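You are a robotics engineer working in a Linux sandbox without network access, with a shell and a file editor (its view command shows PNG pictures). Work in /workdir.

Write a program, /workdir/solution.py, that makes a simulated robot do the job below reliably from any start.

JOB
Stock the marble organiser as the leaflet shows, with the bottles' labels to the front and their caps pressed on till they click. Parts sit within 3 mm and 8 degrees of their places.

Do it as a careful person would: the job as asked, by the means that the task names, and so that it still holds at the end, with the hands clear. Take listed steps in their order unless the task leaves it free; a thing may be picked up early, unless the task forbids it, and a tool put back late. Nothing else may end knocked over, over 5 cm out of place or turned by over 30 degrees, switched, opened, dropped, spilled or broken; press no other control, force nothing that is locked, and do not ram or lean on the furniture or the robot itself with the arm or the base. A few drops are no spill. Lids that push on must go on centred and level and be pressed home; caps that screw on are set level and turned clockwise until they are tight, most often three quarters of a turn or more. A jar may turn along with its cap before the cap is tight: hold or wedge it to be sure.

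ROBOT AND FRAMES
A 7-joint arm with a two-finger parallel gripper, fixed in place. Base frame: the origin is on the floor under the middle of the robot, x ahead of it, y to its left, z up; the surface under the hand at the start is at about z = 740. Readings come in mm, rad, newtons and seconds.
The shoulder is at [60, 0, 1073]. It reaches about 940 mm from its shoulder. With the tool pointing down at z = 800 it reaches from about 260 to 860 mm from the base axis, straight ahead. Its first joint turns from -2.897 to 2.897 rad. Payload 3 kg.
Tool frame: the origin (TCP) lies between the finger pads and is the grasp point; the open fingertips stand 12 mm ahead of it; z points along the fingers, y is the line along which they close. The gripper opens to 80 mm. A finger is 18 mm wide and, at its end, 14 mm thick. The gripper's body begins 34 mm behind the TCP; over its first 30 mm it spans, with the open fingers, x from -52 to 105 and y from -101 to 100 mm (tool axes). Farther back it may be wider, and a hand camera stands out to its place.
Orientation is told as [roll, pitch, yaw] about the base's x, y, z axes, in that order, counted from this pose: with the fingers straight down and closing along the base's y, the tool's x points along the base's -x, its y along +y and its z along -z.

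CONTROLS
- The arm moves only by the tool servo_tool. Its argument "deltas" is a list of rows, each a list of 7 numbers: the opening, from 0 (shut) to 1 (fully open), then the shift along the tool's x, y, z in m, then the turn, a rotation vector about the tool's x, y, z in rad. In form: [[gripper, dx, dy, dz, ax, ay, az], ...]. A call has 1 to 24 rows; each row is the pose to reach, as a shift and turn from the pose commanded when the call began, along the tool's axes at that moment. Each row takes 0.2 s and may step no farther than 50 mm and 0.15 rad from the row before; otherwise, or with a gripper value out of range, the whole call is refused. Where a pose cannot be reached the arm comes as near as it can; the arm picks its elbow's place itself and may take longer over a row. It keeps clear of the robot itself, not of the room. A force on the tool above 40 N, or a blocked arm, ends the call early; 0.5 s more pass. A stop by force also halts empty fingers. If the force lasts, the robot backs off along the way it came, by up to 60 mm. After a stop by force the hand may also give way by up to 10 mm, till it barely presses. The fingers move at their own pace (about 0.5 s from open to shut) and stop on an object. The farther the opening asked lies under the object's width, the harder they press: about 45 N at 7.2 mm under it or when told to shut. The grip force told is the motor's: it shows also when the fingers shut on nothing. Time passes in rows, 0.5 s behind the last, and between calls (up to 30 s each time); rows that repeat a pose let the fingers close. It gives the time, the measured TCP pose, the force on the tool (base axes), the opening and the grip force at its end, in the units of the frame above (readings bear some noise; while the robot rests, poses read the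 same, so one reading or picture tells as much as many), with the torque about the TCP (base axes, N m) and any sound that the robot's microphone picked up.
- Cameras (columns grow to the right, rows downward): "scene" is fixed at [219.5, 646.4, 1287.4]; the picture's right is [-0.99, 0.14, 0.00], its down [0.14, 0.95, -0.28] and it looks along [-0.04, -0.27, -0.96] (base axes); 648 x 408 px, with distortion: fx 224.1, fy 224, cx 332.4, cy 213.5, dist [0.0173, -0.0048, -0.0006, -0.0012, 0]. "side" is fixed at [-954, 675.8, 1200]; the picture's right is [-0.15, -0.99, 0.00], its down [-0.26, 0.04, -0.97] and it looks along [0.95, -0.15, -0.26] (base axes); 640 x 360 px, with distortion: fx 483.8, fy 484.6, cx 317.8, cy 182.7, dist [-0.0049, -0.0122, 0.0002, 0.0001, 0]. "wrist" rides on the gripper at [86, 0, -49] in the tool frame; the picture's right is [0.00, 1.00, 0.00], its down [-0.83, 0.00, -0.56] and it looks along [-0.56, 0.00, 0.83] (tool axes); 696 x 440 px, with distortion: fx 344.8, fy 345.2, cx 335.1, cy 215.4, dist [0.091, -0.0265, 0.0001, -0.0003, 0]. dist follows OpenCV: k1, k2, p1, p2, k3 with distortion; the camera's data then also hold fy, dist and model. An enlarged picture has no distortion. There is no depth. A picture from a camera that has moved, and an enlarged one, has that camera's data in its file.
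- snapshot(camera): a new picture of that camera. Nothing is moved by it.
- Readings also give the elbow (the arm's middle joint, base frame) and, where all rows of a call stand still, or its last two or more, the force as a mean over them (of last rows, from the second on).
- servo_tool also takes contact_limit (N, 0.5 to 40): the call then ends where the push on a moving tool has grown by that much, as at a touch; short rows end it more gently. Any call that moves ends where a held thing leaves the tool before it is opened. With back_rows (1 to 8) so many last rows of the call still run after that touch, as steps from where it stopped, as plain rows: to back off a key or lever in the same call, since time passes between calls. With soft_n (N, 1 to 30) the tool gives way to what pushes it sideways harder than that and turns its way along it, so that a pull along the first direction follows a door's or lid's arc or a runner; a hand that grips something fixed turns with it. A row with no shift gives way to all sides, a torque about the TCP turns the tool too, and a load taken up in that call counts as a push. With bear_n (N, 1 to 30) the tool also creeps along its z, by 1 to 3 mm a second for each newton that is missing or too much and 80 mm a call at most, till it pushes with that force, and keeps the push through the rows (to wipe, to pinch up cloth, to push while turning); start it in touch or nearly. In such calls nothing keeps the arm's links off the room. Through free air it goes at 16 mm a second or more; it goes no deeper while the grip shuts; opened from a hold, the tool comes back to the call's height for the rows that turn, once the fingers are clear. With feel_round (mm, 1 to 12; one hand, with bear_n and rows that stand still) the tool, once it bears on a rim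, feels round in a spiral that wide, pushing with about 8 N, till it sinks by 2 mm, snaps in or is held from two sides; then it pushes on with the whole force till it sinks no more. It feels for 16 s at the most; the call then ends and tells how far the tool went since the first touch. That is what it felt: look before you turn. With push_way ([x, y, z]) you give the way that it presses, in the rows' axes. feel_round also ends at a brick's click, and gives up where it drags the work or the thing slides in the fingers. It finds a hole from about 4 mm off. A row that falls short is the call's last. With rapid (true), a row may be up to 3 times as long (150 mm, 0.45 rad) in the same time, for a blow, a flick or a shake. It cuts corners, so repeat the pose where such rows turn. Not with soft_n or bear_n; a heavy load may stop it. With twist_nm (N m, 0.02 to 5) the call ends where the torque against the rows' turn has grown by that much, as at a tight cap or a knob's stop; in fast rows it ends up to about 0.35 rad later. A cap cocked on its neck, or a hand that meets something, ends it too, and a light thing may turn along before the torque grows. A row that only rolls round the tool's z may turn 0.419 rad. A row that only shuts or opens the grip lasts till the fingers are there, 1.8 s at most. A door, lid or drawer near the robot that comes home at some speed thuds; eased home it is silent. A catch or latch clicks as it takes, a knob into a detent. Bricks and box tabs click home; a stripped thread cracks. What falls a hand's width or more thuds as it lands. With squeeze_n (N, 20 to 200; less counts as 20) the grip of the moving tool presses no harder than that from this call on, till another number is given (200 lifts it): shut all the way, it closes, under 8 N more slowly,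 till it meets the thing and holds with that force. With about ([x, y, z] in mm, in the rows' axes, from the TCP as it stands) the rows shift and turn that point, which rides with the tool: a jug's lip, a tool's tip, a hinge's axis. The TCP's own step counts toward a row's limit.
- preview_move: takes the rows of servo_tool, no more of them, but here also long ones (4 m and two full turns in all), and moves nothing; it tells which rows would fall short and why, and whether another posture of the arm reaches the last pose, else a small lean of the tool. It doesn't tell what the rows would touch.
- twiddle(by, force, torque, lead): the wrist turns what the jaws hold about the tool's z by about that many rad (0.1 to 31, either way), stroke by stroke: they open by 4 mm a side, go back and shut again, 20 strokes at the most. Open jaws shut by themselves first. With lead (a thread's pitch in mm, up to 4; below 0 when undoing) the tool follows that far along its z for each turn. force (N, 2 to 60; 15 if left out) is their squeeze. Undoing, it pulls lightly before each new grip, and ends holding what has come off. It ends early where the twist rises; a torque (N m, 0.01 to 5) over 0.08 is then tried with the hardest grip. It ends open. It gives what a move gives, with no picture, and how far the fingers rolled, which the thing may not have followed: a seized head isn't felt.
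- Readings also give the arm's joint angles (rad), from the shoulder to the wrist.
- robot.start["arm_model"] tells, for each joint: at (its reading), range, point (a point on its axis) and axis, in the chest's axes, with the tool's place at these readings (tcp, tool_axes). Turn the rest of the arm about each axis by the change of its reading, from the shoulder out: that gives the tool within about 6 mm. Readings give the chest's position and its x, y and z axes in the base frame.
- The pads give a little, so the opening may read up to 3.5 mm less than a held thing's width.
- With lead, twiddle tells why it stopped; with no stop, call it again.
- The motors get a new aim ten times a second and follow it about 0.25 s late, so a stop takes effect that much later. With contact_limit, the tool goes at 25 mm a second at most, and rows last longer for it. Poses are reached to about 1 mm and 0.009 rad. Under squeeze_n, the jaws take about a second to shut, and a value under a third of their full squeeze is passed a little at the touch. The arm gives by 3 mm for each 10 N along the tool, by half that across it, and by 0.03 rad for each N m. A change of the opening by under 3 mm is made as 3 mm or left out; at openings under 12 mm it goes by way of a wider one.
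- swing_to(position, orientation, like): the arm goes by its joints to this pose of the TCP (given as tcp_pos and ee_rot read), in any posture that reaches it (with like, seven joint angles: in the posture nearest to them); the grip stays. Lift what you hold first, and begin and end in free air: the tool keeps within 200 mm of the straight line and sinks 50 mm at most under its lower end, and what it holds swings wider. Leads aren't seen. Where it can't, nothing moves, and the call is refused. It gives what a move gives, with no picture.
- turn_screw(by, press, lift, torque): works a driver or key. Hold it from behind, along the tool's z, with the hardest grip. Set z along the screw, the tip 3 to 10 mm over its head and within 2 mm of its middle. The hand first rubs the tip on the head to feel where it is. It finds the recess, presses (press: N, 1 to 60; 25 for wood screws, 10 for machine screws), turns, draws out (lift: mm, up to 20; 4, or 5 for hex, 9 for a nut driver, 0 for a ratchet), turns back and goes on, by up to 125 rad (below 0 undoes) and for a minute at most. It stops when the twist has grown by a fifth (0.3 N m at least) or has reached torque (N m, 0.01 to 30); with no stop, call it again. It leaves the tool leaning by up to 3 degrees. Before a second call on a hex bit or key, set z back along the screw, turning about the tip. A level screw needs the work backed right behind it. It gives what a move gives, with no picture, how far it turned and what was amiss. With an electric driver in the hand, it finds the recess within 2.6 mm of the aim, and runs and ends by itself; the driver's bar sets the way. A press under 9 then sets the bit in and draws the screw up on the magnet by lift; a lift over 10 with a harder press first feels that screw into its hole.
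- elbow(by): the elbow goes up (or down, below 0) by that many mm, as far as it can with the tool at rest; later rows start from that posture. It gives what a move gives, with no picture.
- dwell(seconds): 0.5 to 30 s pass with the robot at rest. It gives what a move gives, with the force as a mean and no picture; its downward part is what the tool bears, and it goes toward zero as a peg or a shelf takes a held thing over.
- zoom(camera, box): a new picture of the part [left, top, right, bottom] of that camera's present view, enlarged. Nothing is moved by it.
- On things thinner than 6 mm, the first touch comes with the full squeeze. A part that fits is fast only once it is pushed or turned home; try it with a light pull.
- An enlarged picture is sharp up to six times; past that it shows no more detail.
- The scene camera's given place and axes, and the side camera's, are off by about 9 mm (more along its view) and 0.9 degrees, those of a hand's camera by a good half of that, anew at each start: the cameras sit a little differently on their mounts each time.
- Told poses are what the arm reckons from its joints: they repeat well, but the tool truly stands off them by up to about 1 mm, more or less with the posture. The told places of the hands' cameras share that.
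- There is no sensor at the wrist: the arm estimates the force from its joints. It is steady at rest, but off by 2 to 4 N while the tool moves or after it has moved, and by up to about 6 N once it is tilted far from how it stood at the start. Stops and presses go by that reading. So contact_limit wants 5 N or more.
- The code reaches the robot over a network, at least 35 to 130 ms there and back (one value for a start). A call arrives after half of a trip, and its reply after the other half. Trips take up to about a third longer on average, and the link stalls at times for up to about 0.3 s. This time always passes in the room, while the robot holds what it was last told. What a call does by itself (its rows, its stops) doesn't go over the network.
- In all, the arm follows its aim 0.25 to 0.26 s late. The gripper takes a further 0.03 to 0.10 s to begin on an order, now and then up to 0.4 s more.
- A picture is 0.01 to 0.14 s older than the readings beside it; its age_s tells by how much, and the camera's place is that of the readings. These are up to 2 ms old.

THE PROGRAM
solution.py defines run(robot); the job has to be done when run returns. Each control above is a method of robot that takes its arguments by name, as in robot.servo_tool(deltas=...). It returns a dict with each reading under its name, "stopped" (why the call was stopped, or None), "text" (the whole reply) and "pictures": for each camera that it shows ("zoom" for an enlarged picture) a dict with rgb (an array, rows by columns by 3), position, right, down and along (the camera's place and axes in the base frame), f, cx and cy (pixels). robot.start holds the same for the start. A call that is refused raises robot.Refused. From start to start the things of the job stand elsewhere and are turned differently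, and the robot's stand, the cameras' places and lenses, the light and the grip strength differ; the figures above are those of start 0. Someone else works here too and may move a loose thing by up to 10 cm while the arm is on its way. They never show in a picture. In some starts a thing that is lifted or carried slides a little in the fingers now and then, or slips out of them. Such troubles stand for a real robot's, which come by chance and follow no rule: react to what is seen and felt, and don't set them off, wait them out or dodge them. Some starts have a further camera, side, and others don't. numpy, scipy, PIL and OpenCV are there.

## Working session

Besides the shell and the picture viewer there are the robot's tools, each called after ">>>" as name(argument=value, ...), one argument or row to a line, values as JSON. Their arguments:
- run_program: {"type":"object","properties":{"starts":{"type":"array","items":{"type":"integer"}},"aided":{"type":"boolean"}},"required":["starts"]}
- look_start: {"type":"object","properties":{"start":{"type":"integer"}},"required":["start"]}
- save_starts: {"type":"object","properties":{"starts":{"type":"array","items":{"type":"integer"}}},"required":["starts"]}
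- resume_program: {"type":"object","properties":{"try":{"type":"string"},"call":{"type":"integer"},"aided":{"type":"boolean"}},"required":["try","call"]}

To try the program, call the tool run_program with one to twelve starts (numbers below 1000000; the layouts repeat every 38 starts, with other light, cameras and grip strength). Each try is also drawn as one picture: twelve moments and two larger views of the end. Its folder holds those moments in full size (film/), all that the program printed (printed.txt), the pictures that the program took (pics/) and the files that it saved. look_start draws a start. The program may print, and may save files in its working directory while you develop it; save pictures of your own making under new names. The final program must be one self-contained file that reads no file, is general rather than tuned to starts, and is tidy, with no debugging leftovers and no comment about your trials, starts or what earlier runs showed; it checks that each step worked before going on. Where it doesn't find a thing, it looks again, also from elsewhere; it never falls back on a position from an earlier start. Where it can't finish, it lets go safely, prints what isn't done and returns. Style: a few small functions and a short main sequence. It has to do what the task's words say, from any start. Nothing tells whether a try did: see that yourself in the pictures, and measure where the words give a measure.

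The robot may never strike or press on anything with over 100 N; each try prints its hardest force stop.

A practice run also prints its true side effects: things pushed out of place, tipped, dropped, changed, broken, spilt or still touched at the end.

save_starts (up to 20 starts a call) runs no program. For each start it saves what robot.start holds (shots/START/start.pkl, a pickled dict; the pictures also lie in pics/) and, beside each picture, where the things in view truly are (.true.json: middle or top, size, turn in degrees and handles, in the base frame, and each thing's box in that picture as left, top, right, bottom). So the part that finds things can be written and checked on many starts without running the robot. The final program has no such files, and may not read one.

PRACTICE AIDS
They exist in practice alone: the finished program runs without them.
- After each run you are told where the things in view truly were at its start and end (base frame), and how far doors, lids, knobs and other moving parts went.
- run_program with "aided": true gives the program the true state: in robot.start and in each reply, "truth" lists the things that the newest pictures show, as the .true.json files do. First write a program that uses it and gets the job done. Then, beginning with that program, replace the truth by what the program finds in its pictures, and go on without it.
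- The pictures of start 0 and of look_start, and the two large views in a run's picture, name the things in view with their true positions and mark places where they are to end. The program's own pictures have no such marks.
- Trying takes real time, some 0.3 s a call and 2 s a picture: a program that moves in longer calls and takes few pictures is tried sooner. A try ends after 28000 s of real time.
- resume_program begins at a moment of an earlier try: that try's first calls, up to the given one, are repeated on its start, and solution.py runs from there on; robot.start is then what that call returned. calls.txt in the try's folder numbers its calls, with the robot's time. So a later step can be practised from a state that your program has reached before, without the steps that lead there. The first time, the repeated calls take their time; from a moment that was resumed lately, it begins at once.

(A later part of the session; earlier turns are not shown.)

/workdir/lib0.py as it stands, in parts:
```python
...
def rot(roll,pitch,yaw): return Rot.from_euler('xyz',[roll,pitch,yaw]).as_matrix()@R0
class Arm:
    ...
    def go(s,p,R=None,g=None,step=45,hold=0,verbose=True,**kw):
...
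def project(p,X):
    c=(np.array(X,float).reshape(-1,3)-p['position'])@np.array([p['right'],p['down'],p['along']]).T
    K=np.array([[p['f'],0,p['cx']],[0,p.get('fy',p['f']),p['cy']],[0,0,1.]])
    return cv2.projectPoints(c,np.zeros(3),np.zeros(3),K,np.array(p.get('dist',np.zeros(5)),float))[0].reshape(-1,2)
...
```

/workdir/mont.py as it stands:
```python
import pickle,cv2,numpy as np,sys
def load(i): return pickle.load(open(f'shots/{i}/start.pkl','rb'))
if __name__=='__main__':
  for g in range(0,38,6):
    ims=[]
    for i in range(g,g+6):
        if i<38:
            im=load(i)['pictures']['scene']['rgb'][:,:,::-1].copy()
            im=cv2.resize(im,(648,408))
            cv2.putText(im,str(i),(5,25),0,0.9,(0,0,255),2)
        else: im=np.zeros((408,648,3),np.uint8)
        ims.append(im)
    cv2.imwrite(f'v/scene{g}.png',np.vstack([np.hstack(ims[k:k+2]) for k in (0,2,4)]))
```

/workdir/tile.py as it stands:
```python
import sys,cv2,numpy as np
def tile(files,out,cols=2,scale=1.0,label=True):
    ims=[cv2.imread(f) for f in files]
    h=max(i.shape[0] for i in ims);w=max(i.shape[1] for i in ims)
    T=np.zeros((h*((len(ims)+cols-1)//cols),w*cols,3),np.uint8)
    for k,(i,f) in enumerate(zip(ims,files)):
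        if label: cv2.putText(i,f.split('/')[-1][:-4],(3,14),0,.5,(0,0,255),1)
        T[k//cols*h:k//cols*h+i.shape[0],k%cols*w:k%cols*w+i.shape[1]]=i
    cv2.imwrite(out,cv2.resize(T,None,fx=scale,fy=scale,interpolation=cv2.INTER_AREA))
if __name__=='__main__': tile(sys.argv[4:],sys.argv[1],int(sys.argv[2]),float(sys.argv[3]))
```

View /workdir/v/a.png

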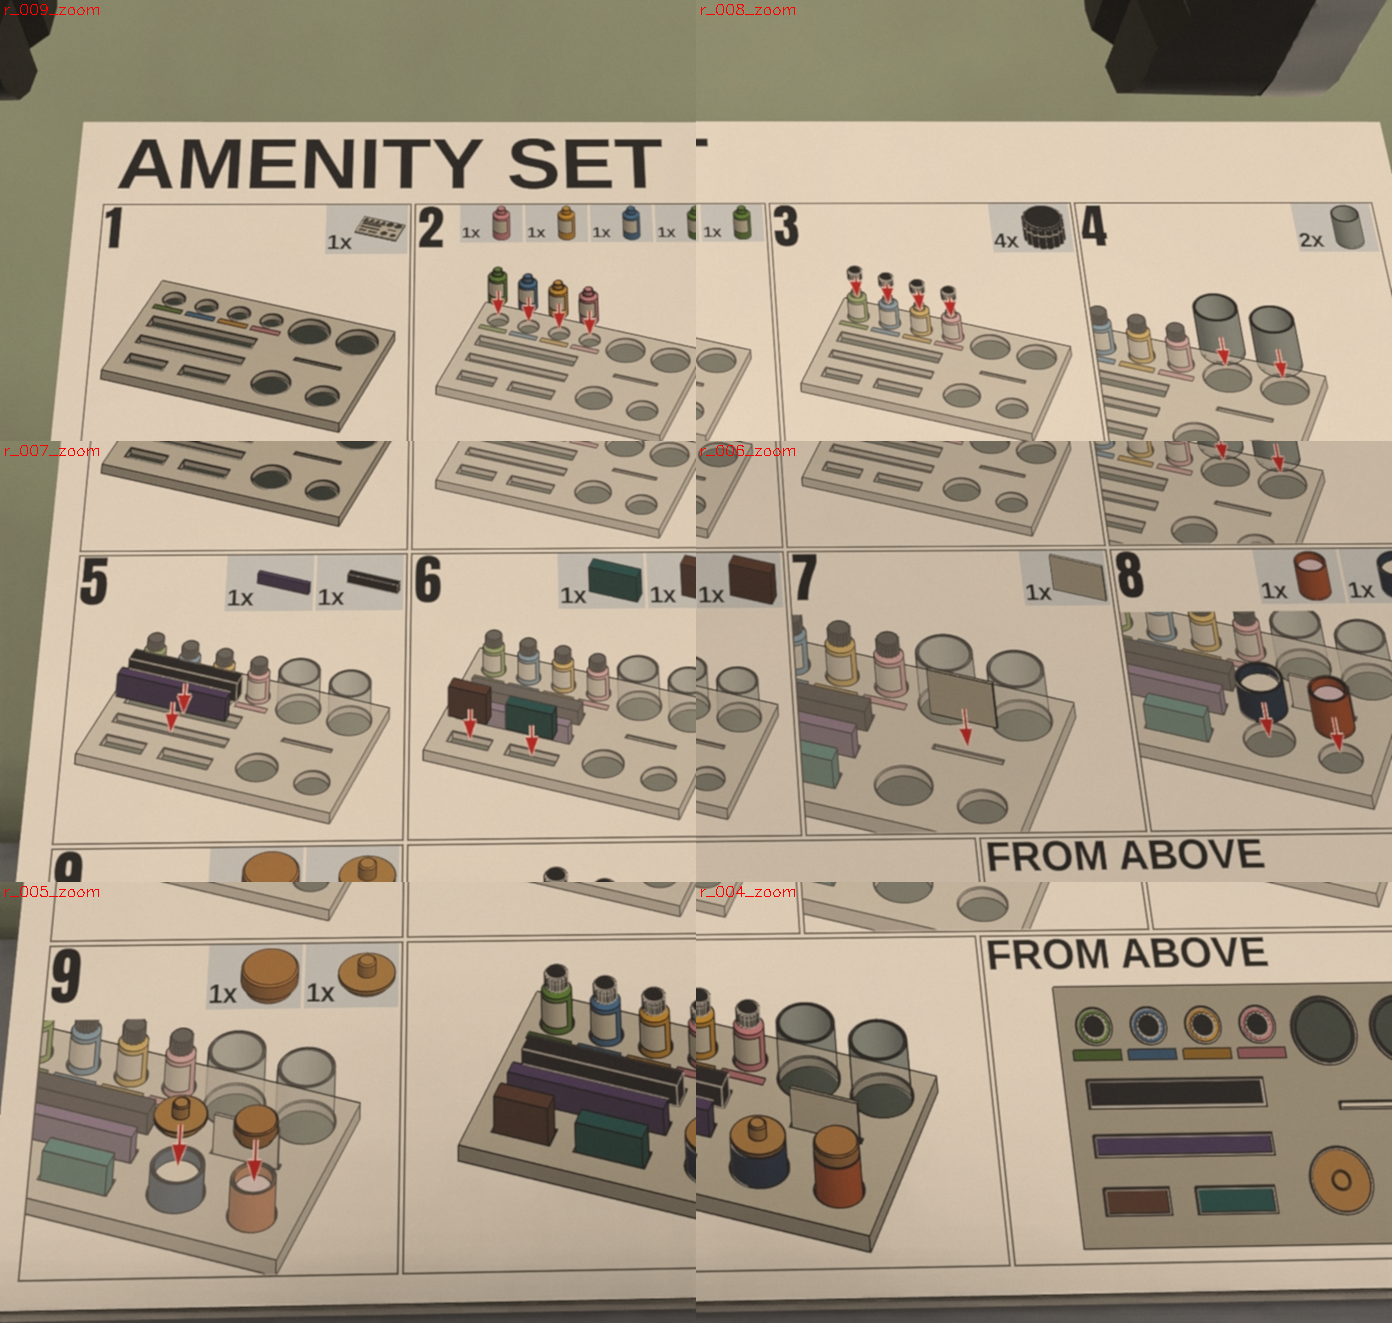

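View /workdir/v/b.png

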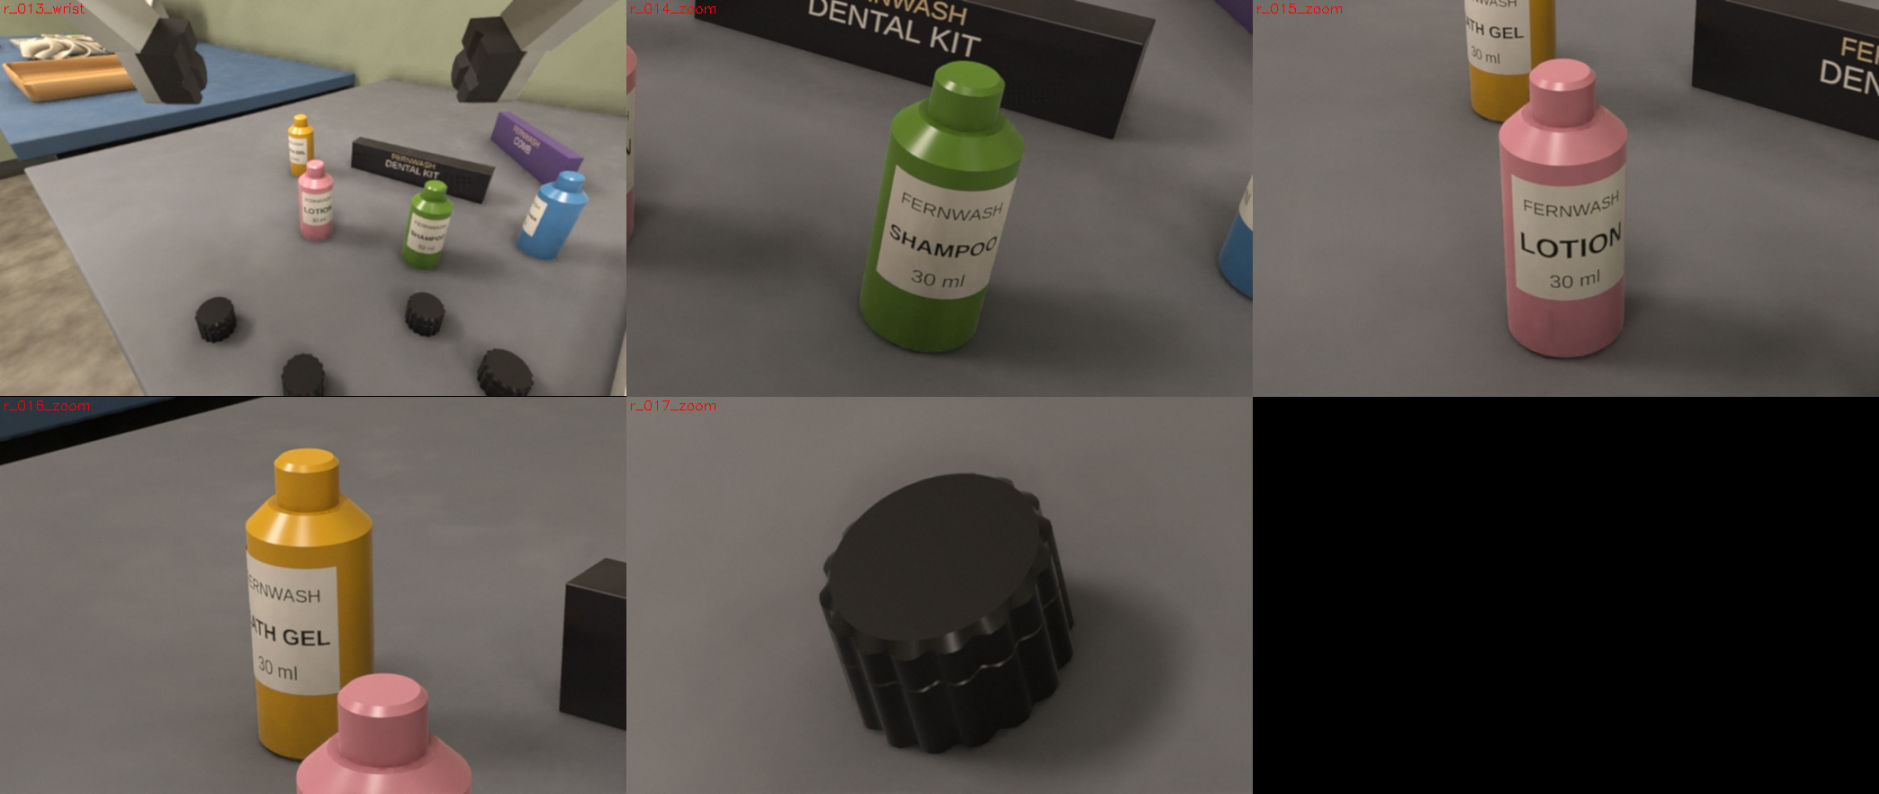

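View /workdir/v/c.png

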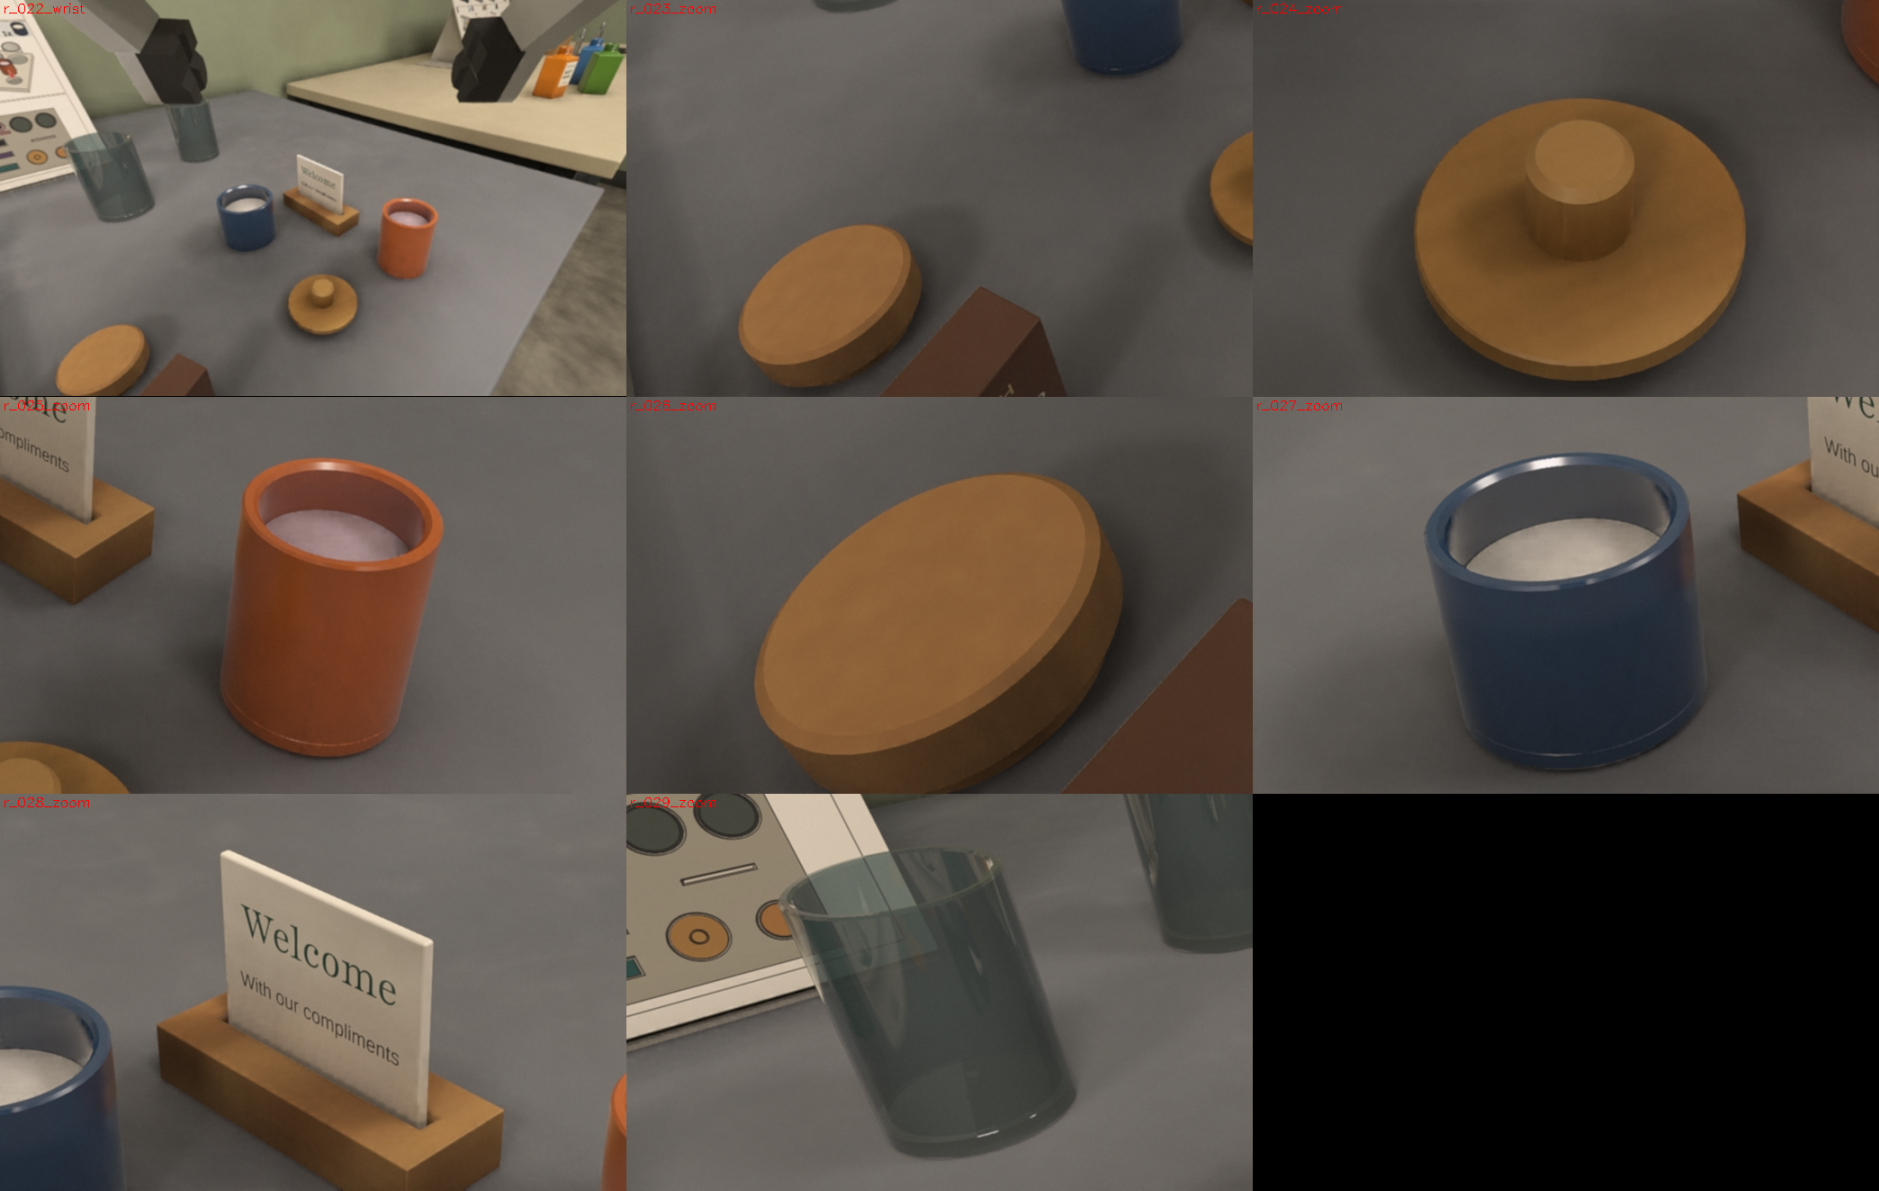

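```bash
cd /workdir; python3 -c "
from mont import *
ims=[]
for i in range(12,38):
    im=load(i)['pictures']['scene']['rgb'][:,:,::-1].copy()
    cv2.putText(im,str(i),(5,25),0,0.9,(0,0,255),2); ims.append(im)
ims+= [ims[0]*0]*2
cv2.imwrite('v/a.png',cv2.resize(np.vstack([np.hstack(ims[k:k+4]) for k in range(0,28,4)]),None,fx=.7,fy=.7,interpolation=cv2.INTER_AREA))
ims=[load(i)['pictures']['side']['rgb'][:,:,::-1].copy() for i in (0,5,7,8,10,29)]
cv2.imwrite('v/b.png',np.vstack([np.hstack(ims[k:k+2]) for k in range(0,6,2)]))
"
```

```text
(no output)
```

View /workdir/v/a.png

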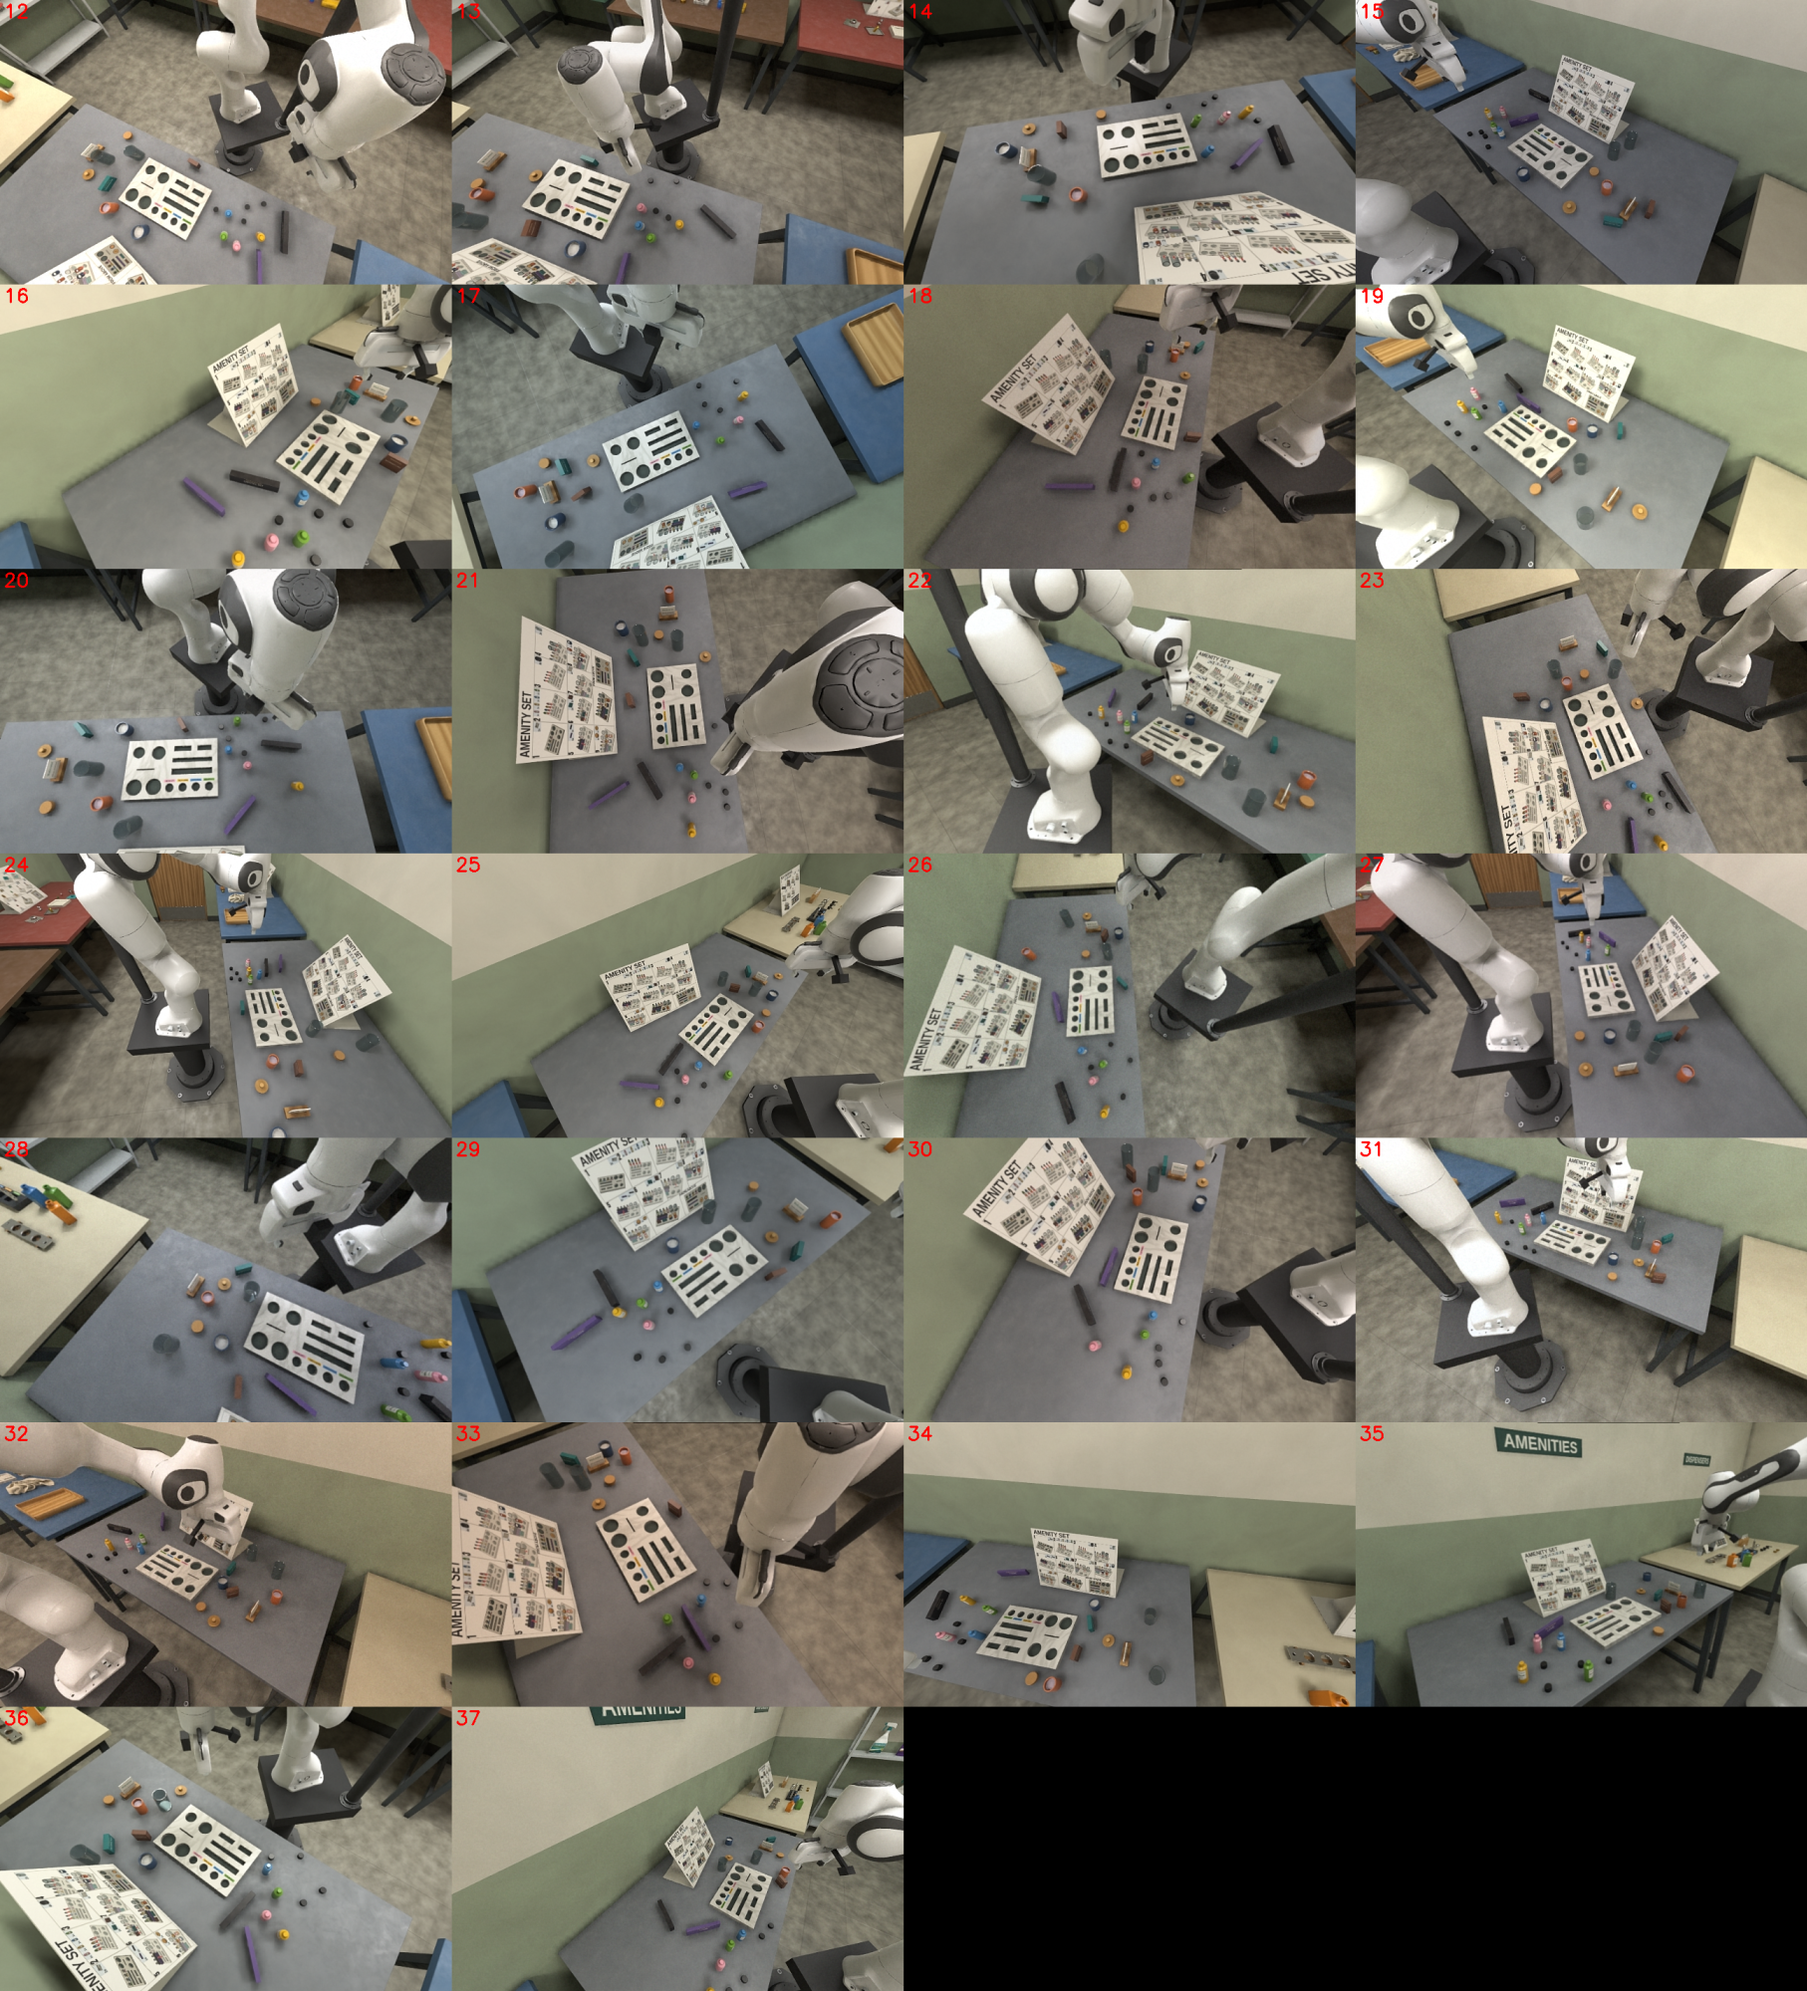

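View /workdir/v/b.png

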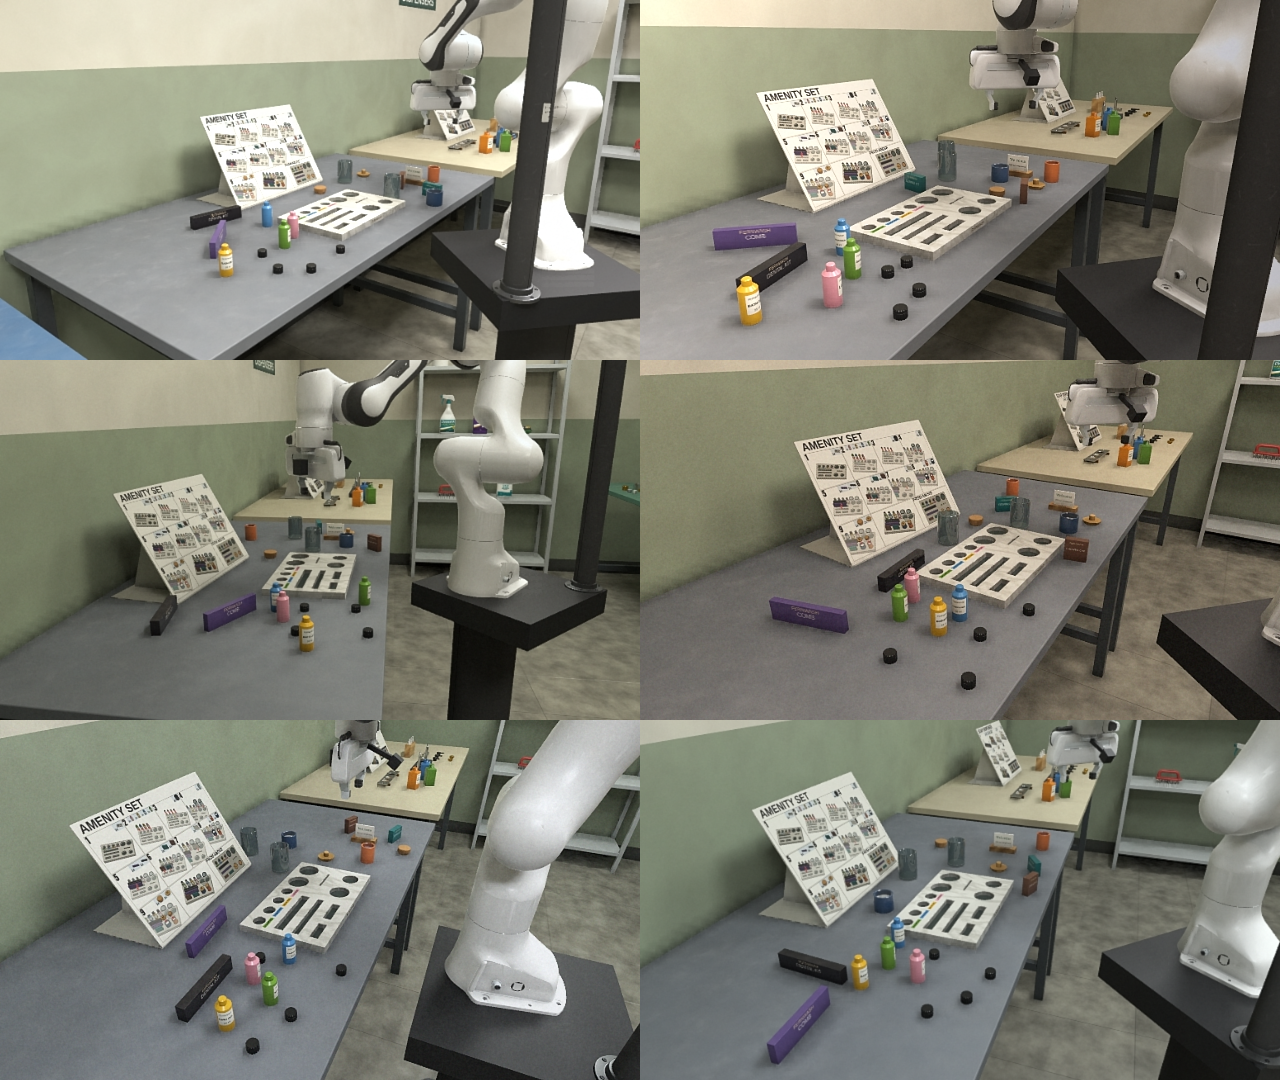

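```bash
cd /workdir; cat lib0.py > solution.py; cat >> solution.py <<'E'
import pickle,time
def run(robot):
    a=Arm(robot); log=[]
    side=robot.start['pictures']['side']; print(side['position'],side['along'])
    def hz(size):
        u,v=project(side,a.p+[0,0,size*0.3])[0]; d=(a.p-side['position'])@side['along']; h=size/2*side['f']/d; w=h*640/360
        z=robot.zoom(camera='side',box=[int(max(0,u-w)),int(max(0,v-h)),int(min(640,u+w)),int(min(360,v+h))])['pictures']['zoom']
    ang=np.arctan2(450-side['position'][1],350-side['position'][0])
    a.go([350,450,900],rot(0,0,ang)); hz(250); hz(90)
    a.go([350,450,900],rot(0,0,ang+np.pi/2)); hz(250); hz(90)
    a.go([350,450,900],g=0.3,hold=2); hz(90); robot.snapshot(camera='wrist')
    a.go([350,450,900],g=0.0,hold=2); robot.snapshot(camera='wrist')
    a.go([350,450,1000],g=1.0,hold=2)
    C=np.array([434,383,756.])
    for yaw,pitch,d,off in [(45,0.59,330,(0,0)),(45,0.3,300,(0,0)),(45,0,250,(0,0)),(0,0.2,280,(0,0)),(-45,0,280,(0,0)),(-45,0.4,300,(0,0)),(45,0.59,180,(-70,70)),(45,0.59,180,(70,-70)),(90,0.2,280,(0,0)),(135,0.0,280,(0,0)),(135,0.4,300,(0,0)),(180,0.2,280,(0,0)),(225,0,280,(0,0)),(225,0.5,300,(0,0))]:
        R=rot(0,pitch,np.radians(yaw))
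        al=R@np.array([-0.56,0,0.83]); cam=C+[*off,0]-al*d; p=cam-R@np.array([86,0,-49])
        a.go(p,R,hold=2)
        t=time.time(); r=robot.snapshot(camera='wrist'); print(time.time()-t)
        log.append((a.r,r['pictures']['wrist']))
    pickle.dump(log,open('log.pkl','wb'))
E
```

```text
(no output)
```

>>> run_program(
  starts=[5],
)

```text
start 5: the program ran to its end; ended at 42 s after 40 calls; force stops 0; side effects: none; picture: runs/006_start5/film.png
truly, at the start (base frame, mm): small shampoo bottle middle [226.0, 566.0, 774.0], turned -10.0 degrees; small conditioner bottle middle [322.0, 578.0, 774.0], turned -126.0 degrees; small bath gel bottle middle [124.0, 714.0, 774.0], turned -35.0 degrees; small lotion bottle middle [143.0, 600.0, 774.0], turned 11.0 degrees; dental kit carton middle [251.0, 694.0, 757.0], turned 146.0 degrees; comb carton middle [396.0, 740.0, 760.0], turned 89.0 degrees; shower cap carton middle [523.0, 134.0, 766.0], turned 155.0 degrees; sewing kit carton middle [667.0, 383.0, 762.0], turned -147.0 degrees; smoked glass middle [750.0, 276.0, 779.0], turned -31.0 degrees; smoked glass middle [890.0, 245.0, 779.0], turned -126.0 degrees; cotton pad jar middle [702.0, 134.0, 762.0], turned -46.0 degrees; bamboo lid middle [614.0, 63.0, 752.0], turned -62.0 degrees; bath salts jar middle [665.0, -6.0, 767.0], turned 75.0 degrees; cork stopper middle [570.0, 189.0, 750.0], turned -49.0 degrees; welcome card middle [739.0, 67.0, 772.0], turned 45.0 degrees; black bottle cap middle [83.0, 505.0, 748.0], turned -78.0 degrees
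truly, at the end (base frame, mm): small shampoo bottle middle [226.0, 566.0, 774.0], turned -10.0 degrees; small conditioner bottle middle [322.0, 578.0, 774.0], turned -126.0 degrees; small bath gel bottle middle [124.0, 714.0, 774.0], turned -35.0 degrees; small lotion bottle middle [143.0, 600.0, 774.0], turned 11.0 degrees; dental kit carton middle [251.0, 694.0, 757.0], turned 146.0 degrees; comb carton middle [396.0, 740.0, 760.0], turned 89.0 degrees; shower cap carton middle [523.0, 134.0, 766.0], turned 155.0 degrees; sewing kit carton middle [667.0, 383.0, 762.0], turned -147.0 degrees; smoked glass middle [750.0, 276.0, 779.0], turned -31.0 degrees; smoked glass middle [890.0, 245.0, 779.0], turned -126.0 degrees; cotton pad jar middle [702.0, 134.0, 762.0], turned -46.0 degrees; bamboo lid middle [614.0, 63.0, 752.0], turned -62.0 degrees; bath salts jar middle [665.0, -6.0, 767.0], turned 75.0 degrees; cork stopper middle [570.0, 189.0, 750.0], turned -49.0 degrees; welcome card middle [739.0, 67.0, 772.0], turned 45.0 degrees; black bottle cap middle [83.0, 505.0, 748.0], turned -78.0 degrees
4 413.4 997.8] -> [464.3, 413.8, 997.2] [0.0, 0.592, 0.787] err [-0.1  0.4 -0.6] [-0.001  0.001  0.002] F [-1.0, 2.8, -0.3] gap 79.4 0.0 None t 12.9 []
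0.5859692096710205
go [420.4 369.4 971.3] -> [420.7, 369.6, 971.0] [0.004, 0.304, 0.791] err [ 0.3  0.2 -0.3] [-0.     0.006  0.004] F [0.1, 2.8, 0.0] gap 79.4 0.1 None t 14.6 []
0.5923027992248535
go [395.8 344.8 914.5] -> [395.6, 344.9, 914.6] [0.0, 0.001, 0.783] err [-0.2  0.1  0.1] [-0.001  0.001 -0.002] F [0.1, 2.3, -0.5] gap 79.4 0.0 None t 16.3 []
0.7736203670501709
go [401.  383.  949.8] -> [401.3, 383.3, 949.8] [-0.002, 0.203, 0.0] err [ 0.3  0.3 -0. ] [-0.002  0.003  0.   ] F [-0.1, 2.5, 0.4] gap 79.4 0.1 None t 18.6 []
0.5767700672149658
go [383.9 433.1 939.4] -> [383.9, 433.3, 939.4] [0.002, 0.003, -0.789] err [-0.   0.2  0. ] [ 0.004  0.001 -0.004] F [0.1, 1.4, 1.7] gap 79.4 0.0 None t 20.9 []
0.625194787979126
go [435.7 381.3 972.1] -> [435.8, 381.9, 972.7] [0.002, 0.401, -0.78] err [0.1 0.6 0.6] [ 0.002 -0.001  0.005] F [0.1, 0.9, -0.9] gap 79.4 0.0 None t 22.7 []
0.8367347717285156
go [394.8 483.8 847.7] -> [394.7, 483.3, 847.4] [-0.002, 0.592, 0.784] err [-0.1 -0.5 -0.3] [-0.003  0.    -0.   ] F [0.3, 4.7, -1.3] gap 79.4 0.1 None t 26.2 []
0.6594109535217285
go [534.8 343.8 847.7] -> [535.5, 343.9, 847.0] [0.0, 0.592, 0.784] err [ 0.7  0.1 -0.7] [-0.001  0.001 -0.001] F [-0.1, 4.5, -0.5] gap 79.4 0.0 None t 28.3 []
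0.7837643623352051
go [434.  350.  949.8] -> [433.9, 349.5, 950.0] [-0.002, 0.199, 1.571] err [-0.1 -0.5  0.2] [ 0.001 -0.002  0.001] F [0.3, 4.4, 0.2] gap 79.4 0.0 None t 30.8 []
0.6132111549377441
go [484.1 332.9 939.4] -> [484.6, 333.0, 939.1] [0.0, -0.002, 2.358] err [ 0.5  0.1 -0.3] [0.001 0.001 0.002] F [-1.3, 2.6, 0.7] gap 79.4 0.0 None t 33.1 []
0.6229352951049805
go [432.3 384.7 972.1] -> [432.8, 384.5, 972.1] [-0.004, 0.396, 2.351] err [ 0.5 -0.2 -0. ] [ 0.005  0.    -0.004] F [-0.1, 2.7, 0.3] gap 79.4 0.1 None t 34.8 []
0.6924808025360107
go [467.  383.  949.8] -> [466.9, 383.4, 949.9] [-0.002, 0.202, -3.142] err [-0.1  0.4  0.1] [ 0.002 -0.002 -0.   ] F [1.1, 1.6, -1.7] gap 79.4 0.0 None t 37.1 []
0.5913395881652832
go [484.1 433.1 939.4] -> [484.5, 432.8, 939.5] [-0.002, 0.0, -2.352] err [ 0.4 -0.3  0.1] [0.001 0.001 0.004] F [-0.6, 2.4, 0.1] gap 79.4 0.0 None t 39.5 []
0.6264774799346924
go [417.1 366.1 970.8] -> [416.9, 365.9, 970.2] [-0.003, 0.498, -2.36] err [-0.2 -0.2 -0.6] [ 0.     0.003 -0.002] F [-1.0, 0.0, 0.0] gap 79.4 0.1 None t 41.4 []
0.8253686428070068
```

```bash
cd /workdir; ls runs/*/ | tail; ls runs/006*/pics
```

```text
solution.py

runs/006_start5/:
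calls.txt
film
film.png
log.pkl
pics
printed.txt
solution.py
000_scene.json
000_scene.png
000_side.json
000_side.png
000_wrist.json
000_wrist.png
002_zoom.json
002_zoom.png
003_zoom.json
003_zoom.png
006_zoom.json
006_zoom.png
007_zoom.json
007_zoom.png
009_zoom.json
009_zoom.png
010_wrist.json
010_wrist.png
012_wrist.json
012_wrist.png
016_wrist.json
016_wrist.png
018_wrist.json
018_wrist.png
021_wrist.json
021_wrist.png
023_wrist.json
023_wrist.png
025_wrist.json
025_wrist.png
028_wrist.json
028_wrist.png
030_wrist.json
030_wrist.png
033_wrist.json
033_wrist.png
035_wrist.json
035_wrist.png
037_wrist.json
037_wrist.png
040_wrist.json
040_wrist.png
042_wrist.json
042_wrist.png
044_wrist.json
044_wrist.png
047_wrist.json
047_wrist.png
```

```bash
cd /workdir; P=runs/006_start5/pics; python3 tile.py v/a.png 3 0.9 $P/00[2-9]_zoom.png $P/010_wrist.png $P/012_wrist.png $P/016_wrist.png $P/030_wrist.png; head -12 runs/006_start5/printed.txt
```

```text
[-536.2  588.3 1133.2] [ 0.9263 -0.2358 -0.2939]
go [350 450 900] -> [349.8, 449.9, 900.0] [-0.002, 0.0, -0.155] err [-0.2 -0.1  0. ] [-0.002  0.    -0.   ] F [-0.8, 3.4, 0.5] gap 80.1 0.1 None t 2.2 []
go [350 450 900] -> [350.3, 450.1, 900.1] [-0.002, 0.002, 1.415] err [0.3 0.1 0.1] [-0.002 -0.002 -0.001] F [1.0, 1.4, 1.2] gap 80.1 0.1 None t 5.4 []
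go [350 450 900] -> [350.1, 450.3, 899.9] [-0.002, 0.002, 1.414] err [ 0.1  0.3 -0.1] [-0.002 -0.002 -0.002] F [1.0, 1.4, 1.0] gap 23.8 0.1 None t 7.2 []
go [350 450 900] -> [350.1, 450.3, 899.9] [-0.002, 0.002, 1.414] err [ 0.1  0.3 -0.1] [-0.002 -0.002 -0.002] F [1.0, 1.4, 1.0] gap 0.0 26.0 None t 8.8 []
go [ 350  450 1000] -> [349.8, 449.6, 1000.1] [-0.002, 0.001, 1.415] err [-0.2 -0.4  0.1] [-0.001 -0.002 -0.001] F [0.4, 1.3, 1.0] gap 79.4 0.0 None t 10.5 []
go [464.4 413.4 997.8] -> [464.3, 413.8, 997.2] [0.0, 0.592, 0.787] err [-0.1  0.4 -0.6] [-0.001  0.001  0.002] F [-1.0, 2.8, -0.3] gap 79.4 0.0 None t 12.9 []
0.5859692096710205
go [420.4 369.4 971.3] -> [420.7, 369.6, 971.0] [0.004, 0.304, 0.791] err [ 0.3  0.2 -0.3] [-0.     0.006  0.004] F [0.1, 2.8, 0.0] gap 79.4 0.1 None t 14.6 []
0.5923027992248535
go [395.8 344.8 914.5] -> [395.6, 344.9, 914.6] [0.0, 0.001, 0.783] err [-0.2  0.1  0.1] [-0.001  0.001 -0.002] F [0.1, 2.3, -0.5] gap 79.4 0.0 None t 16.3 []
0.7736203670501709
```

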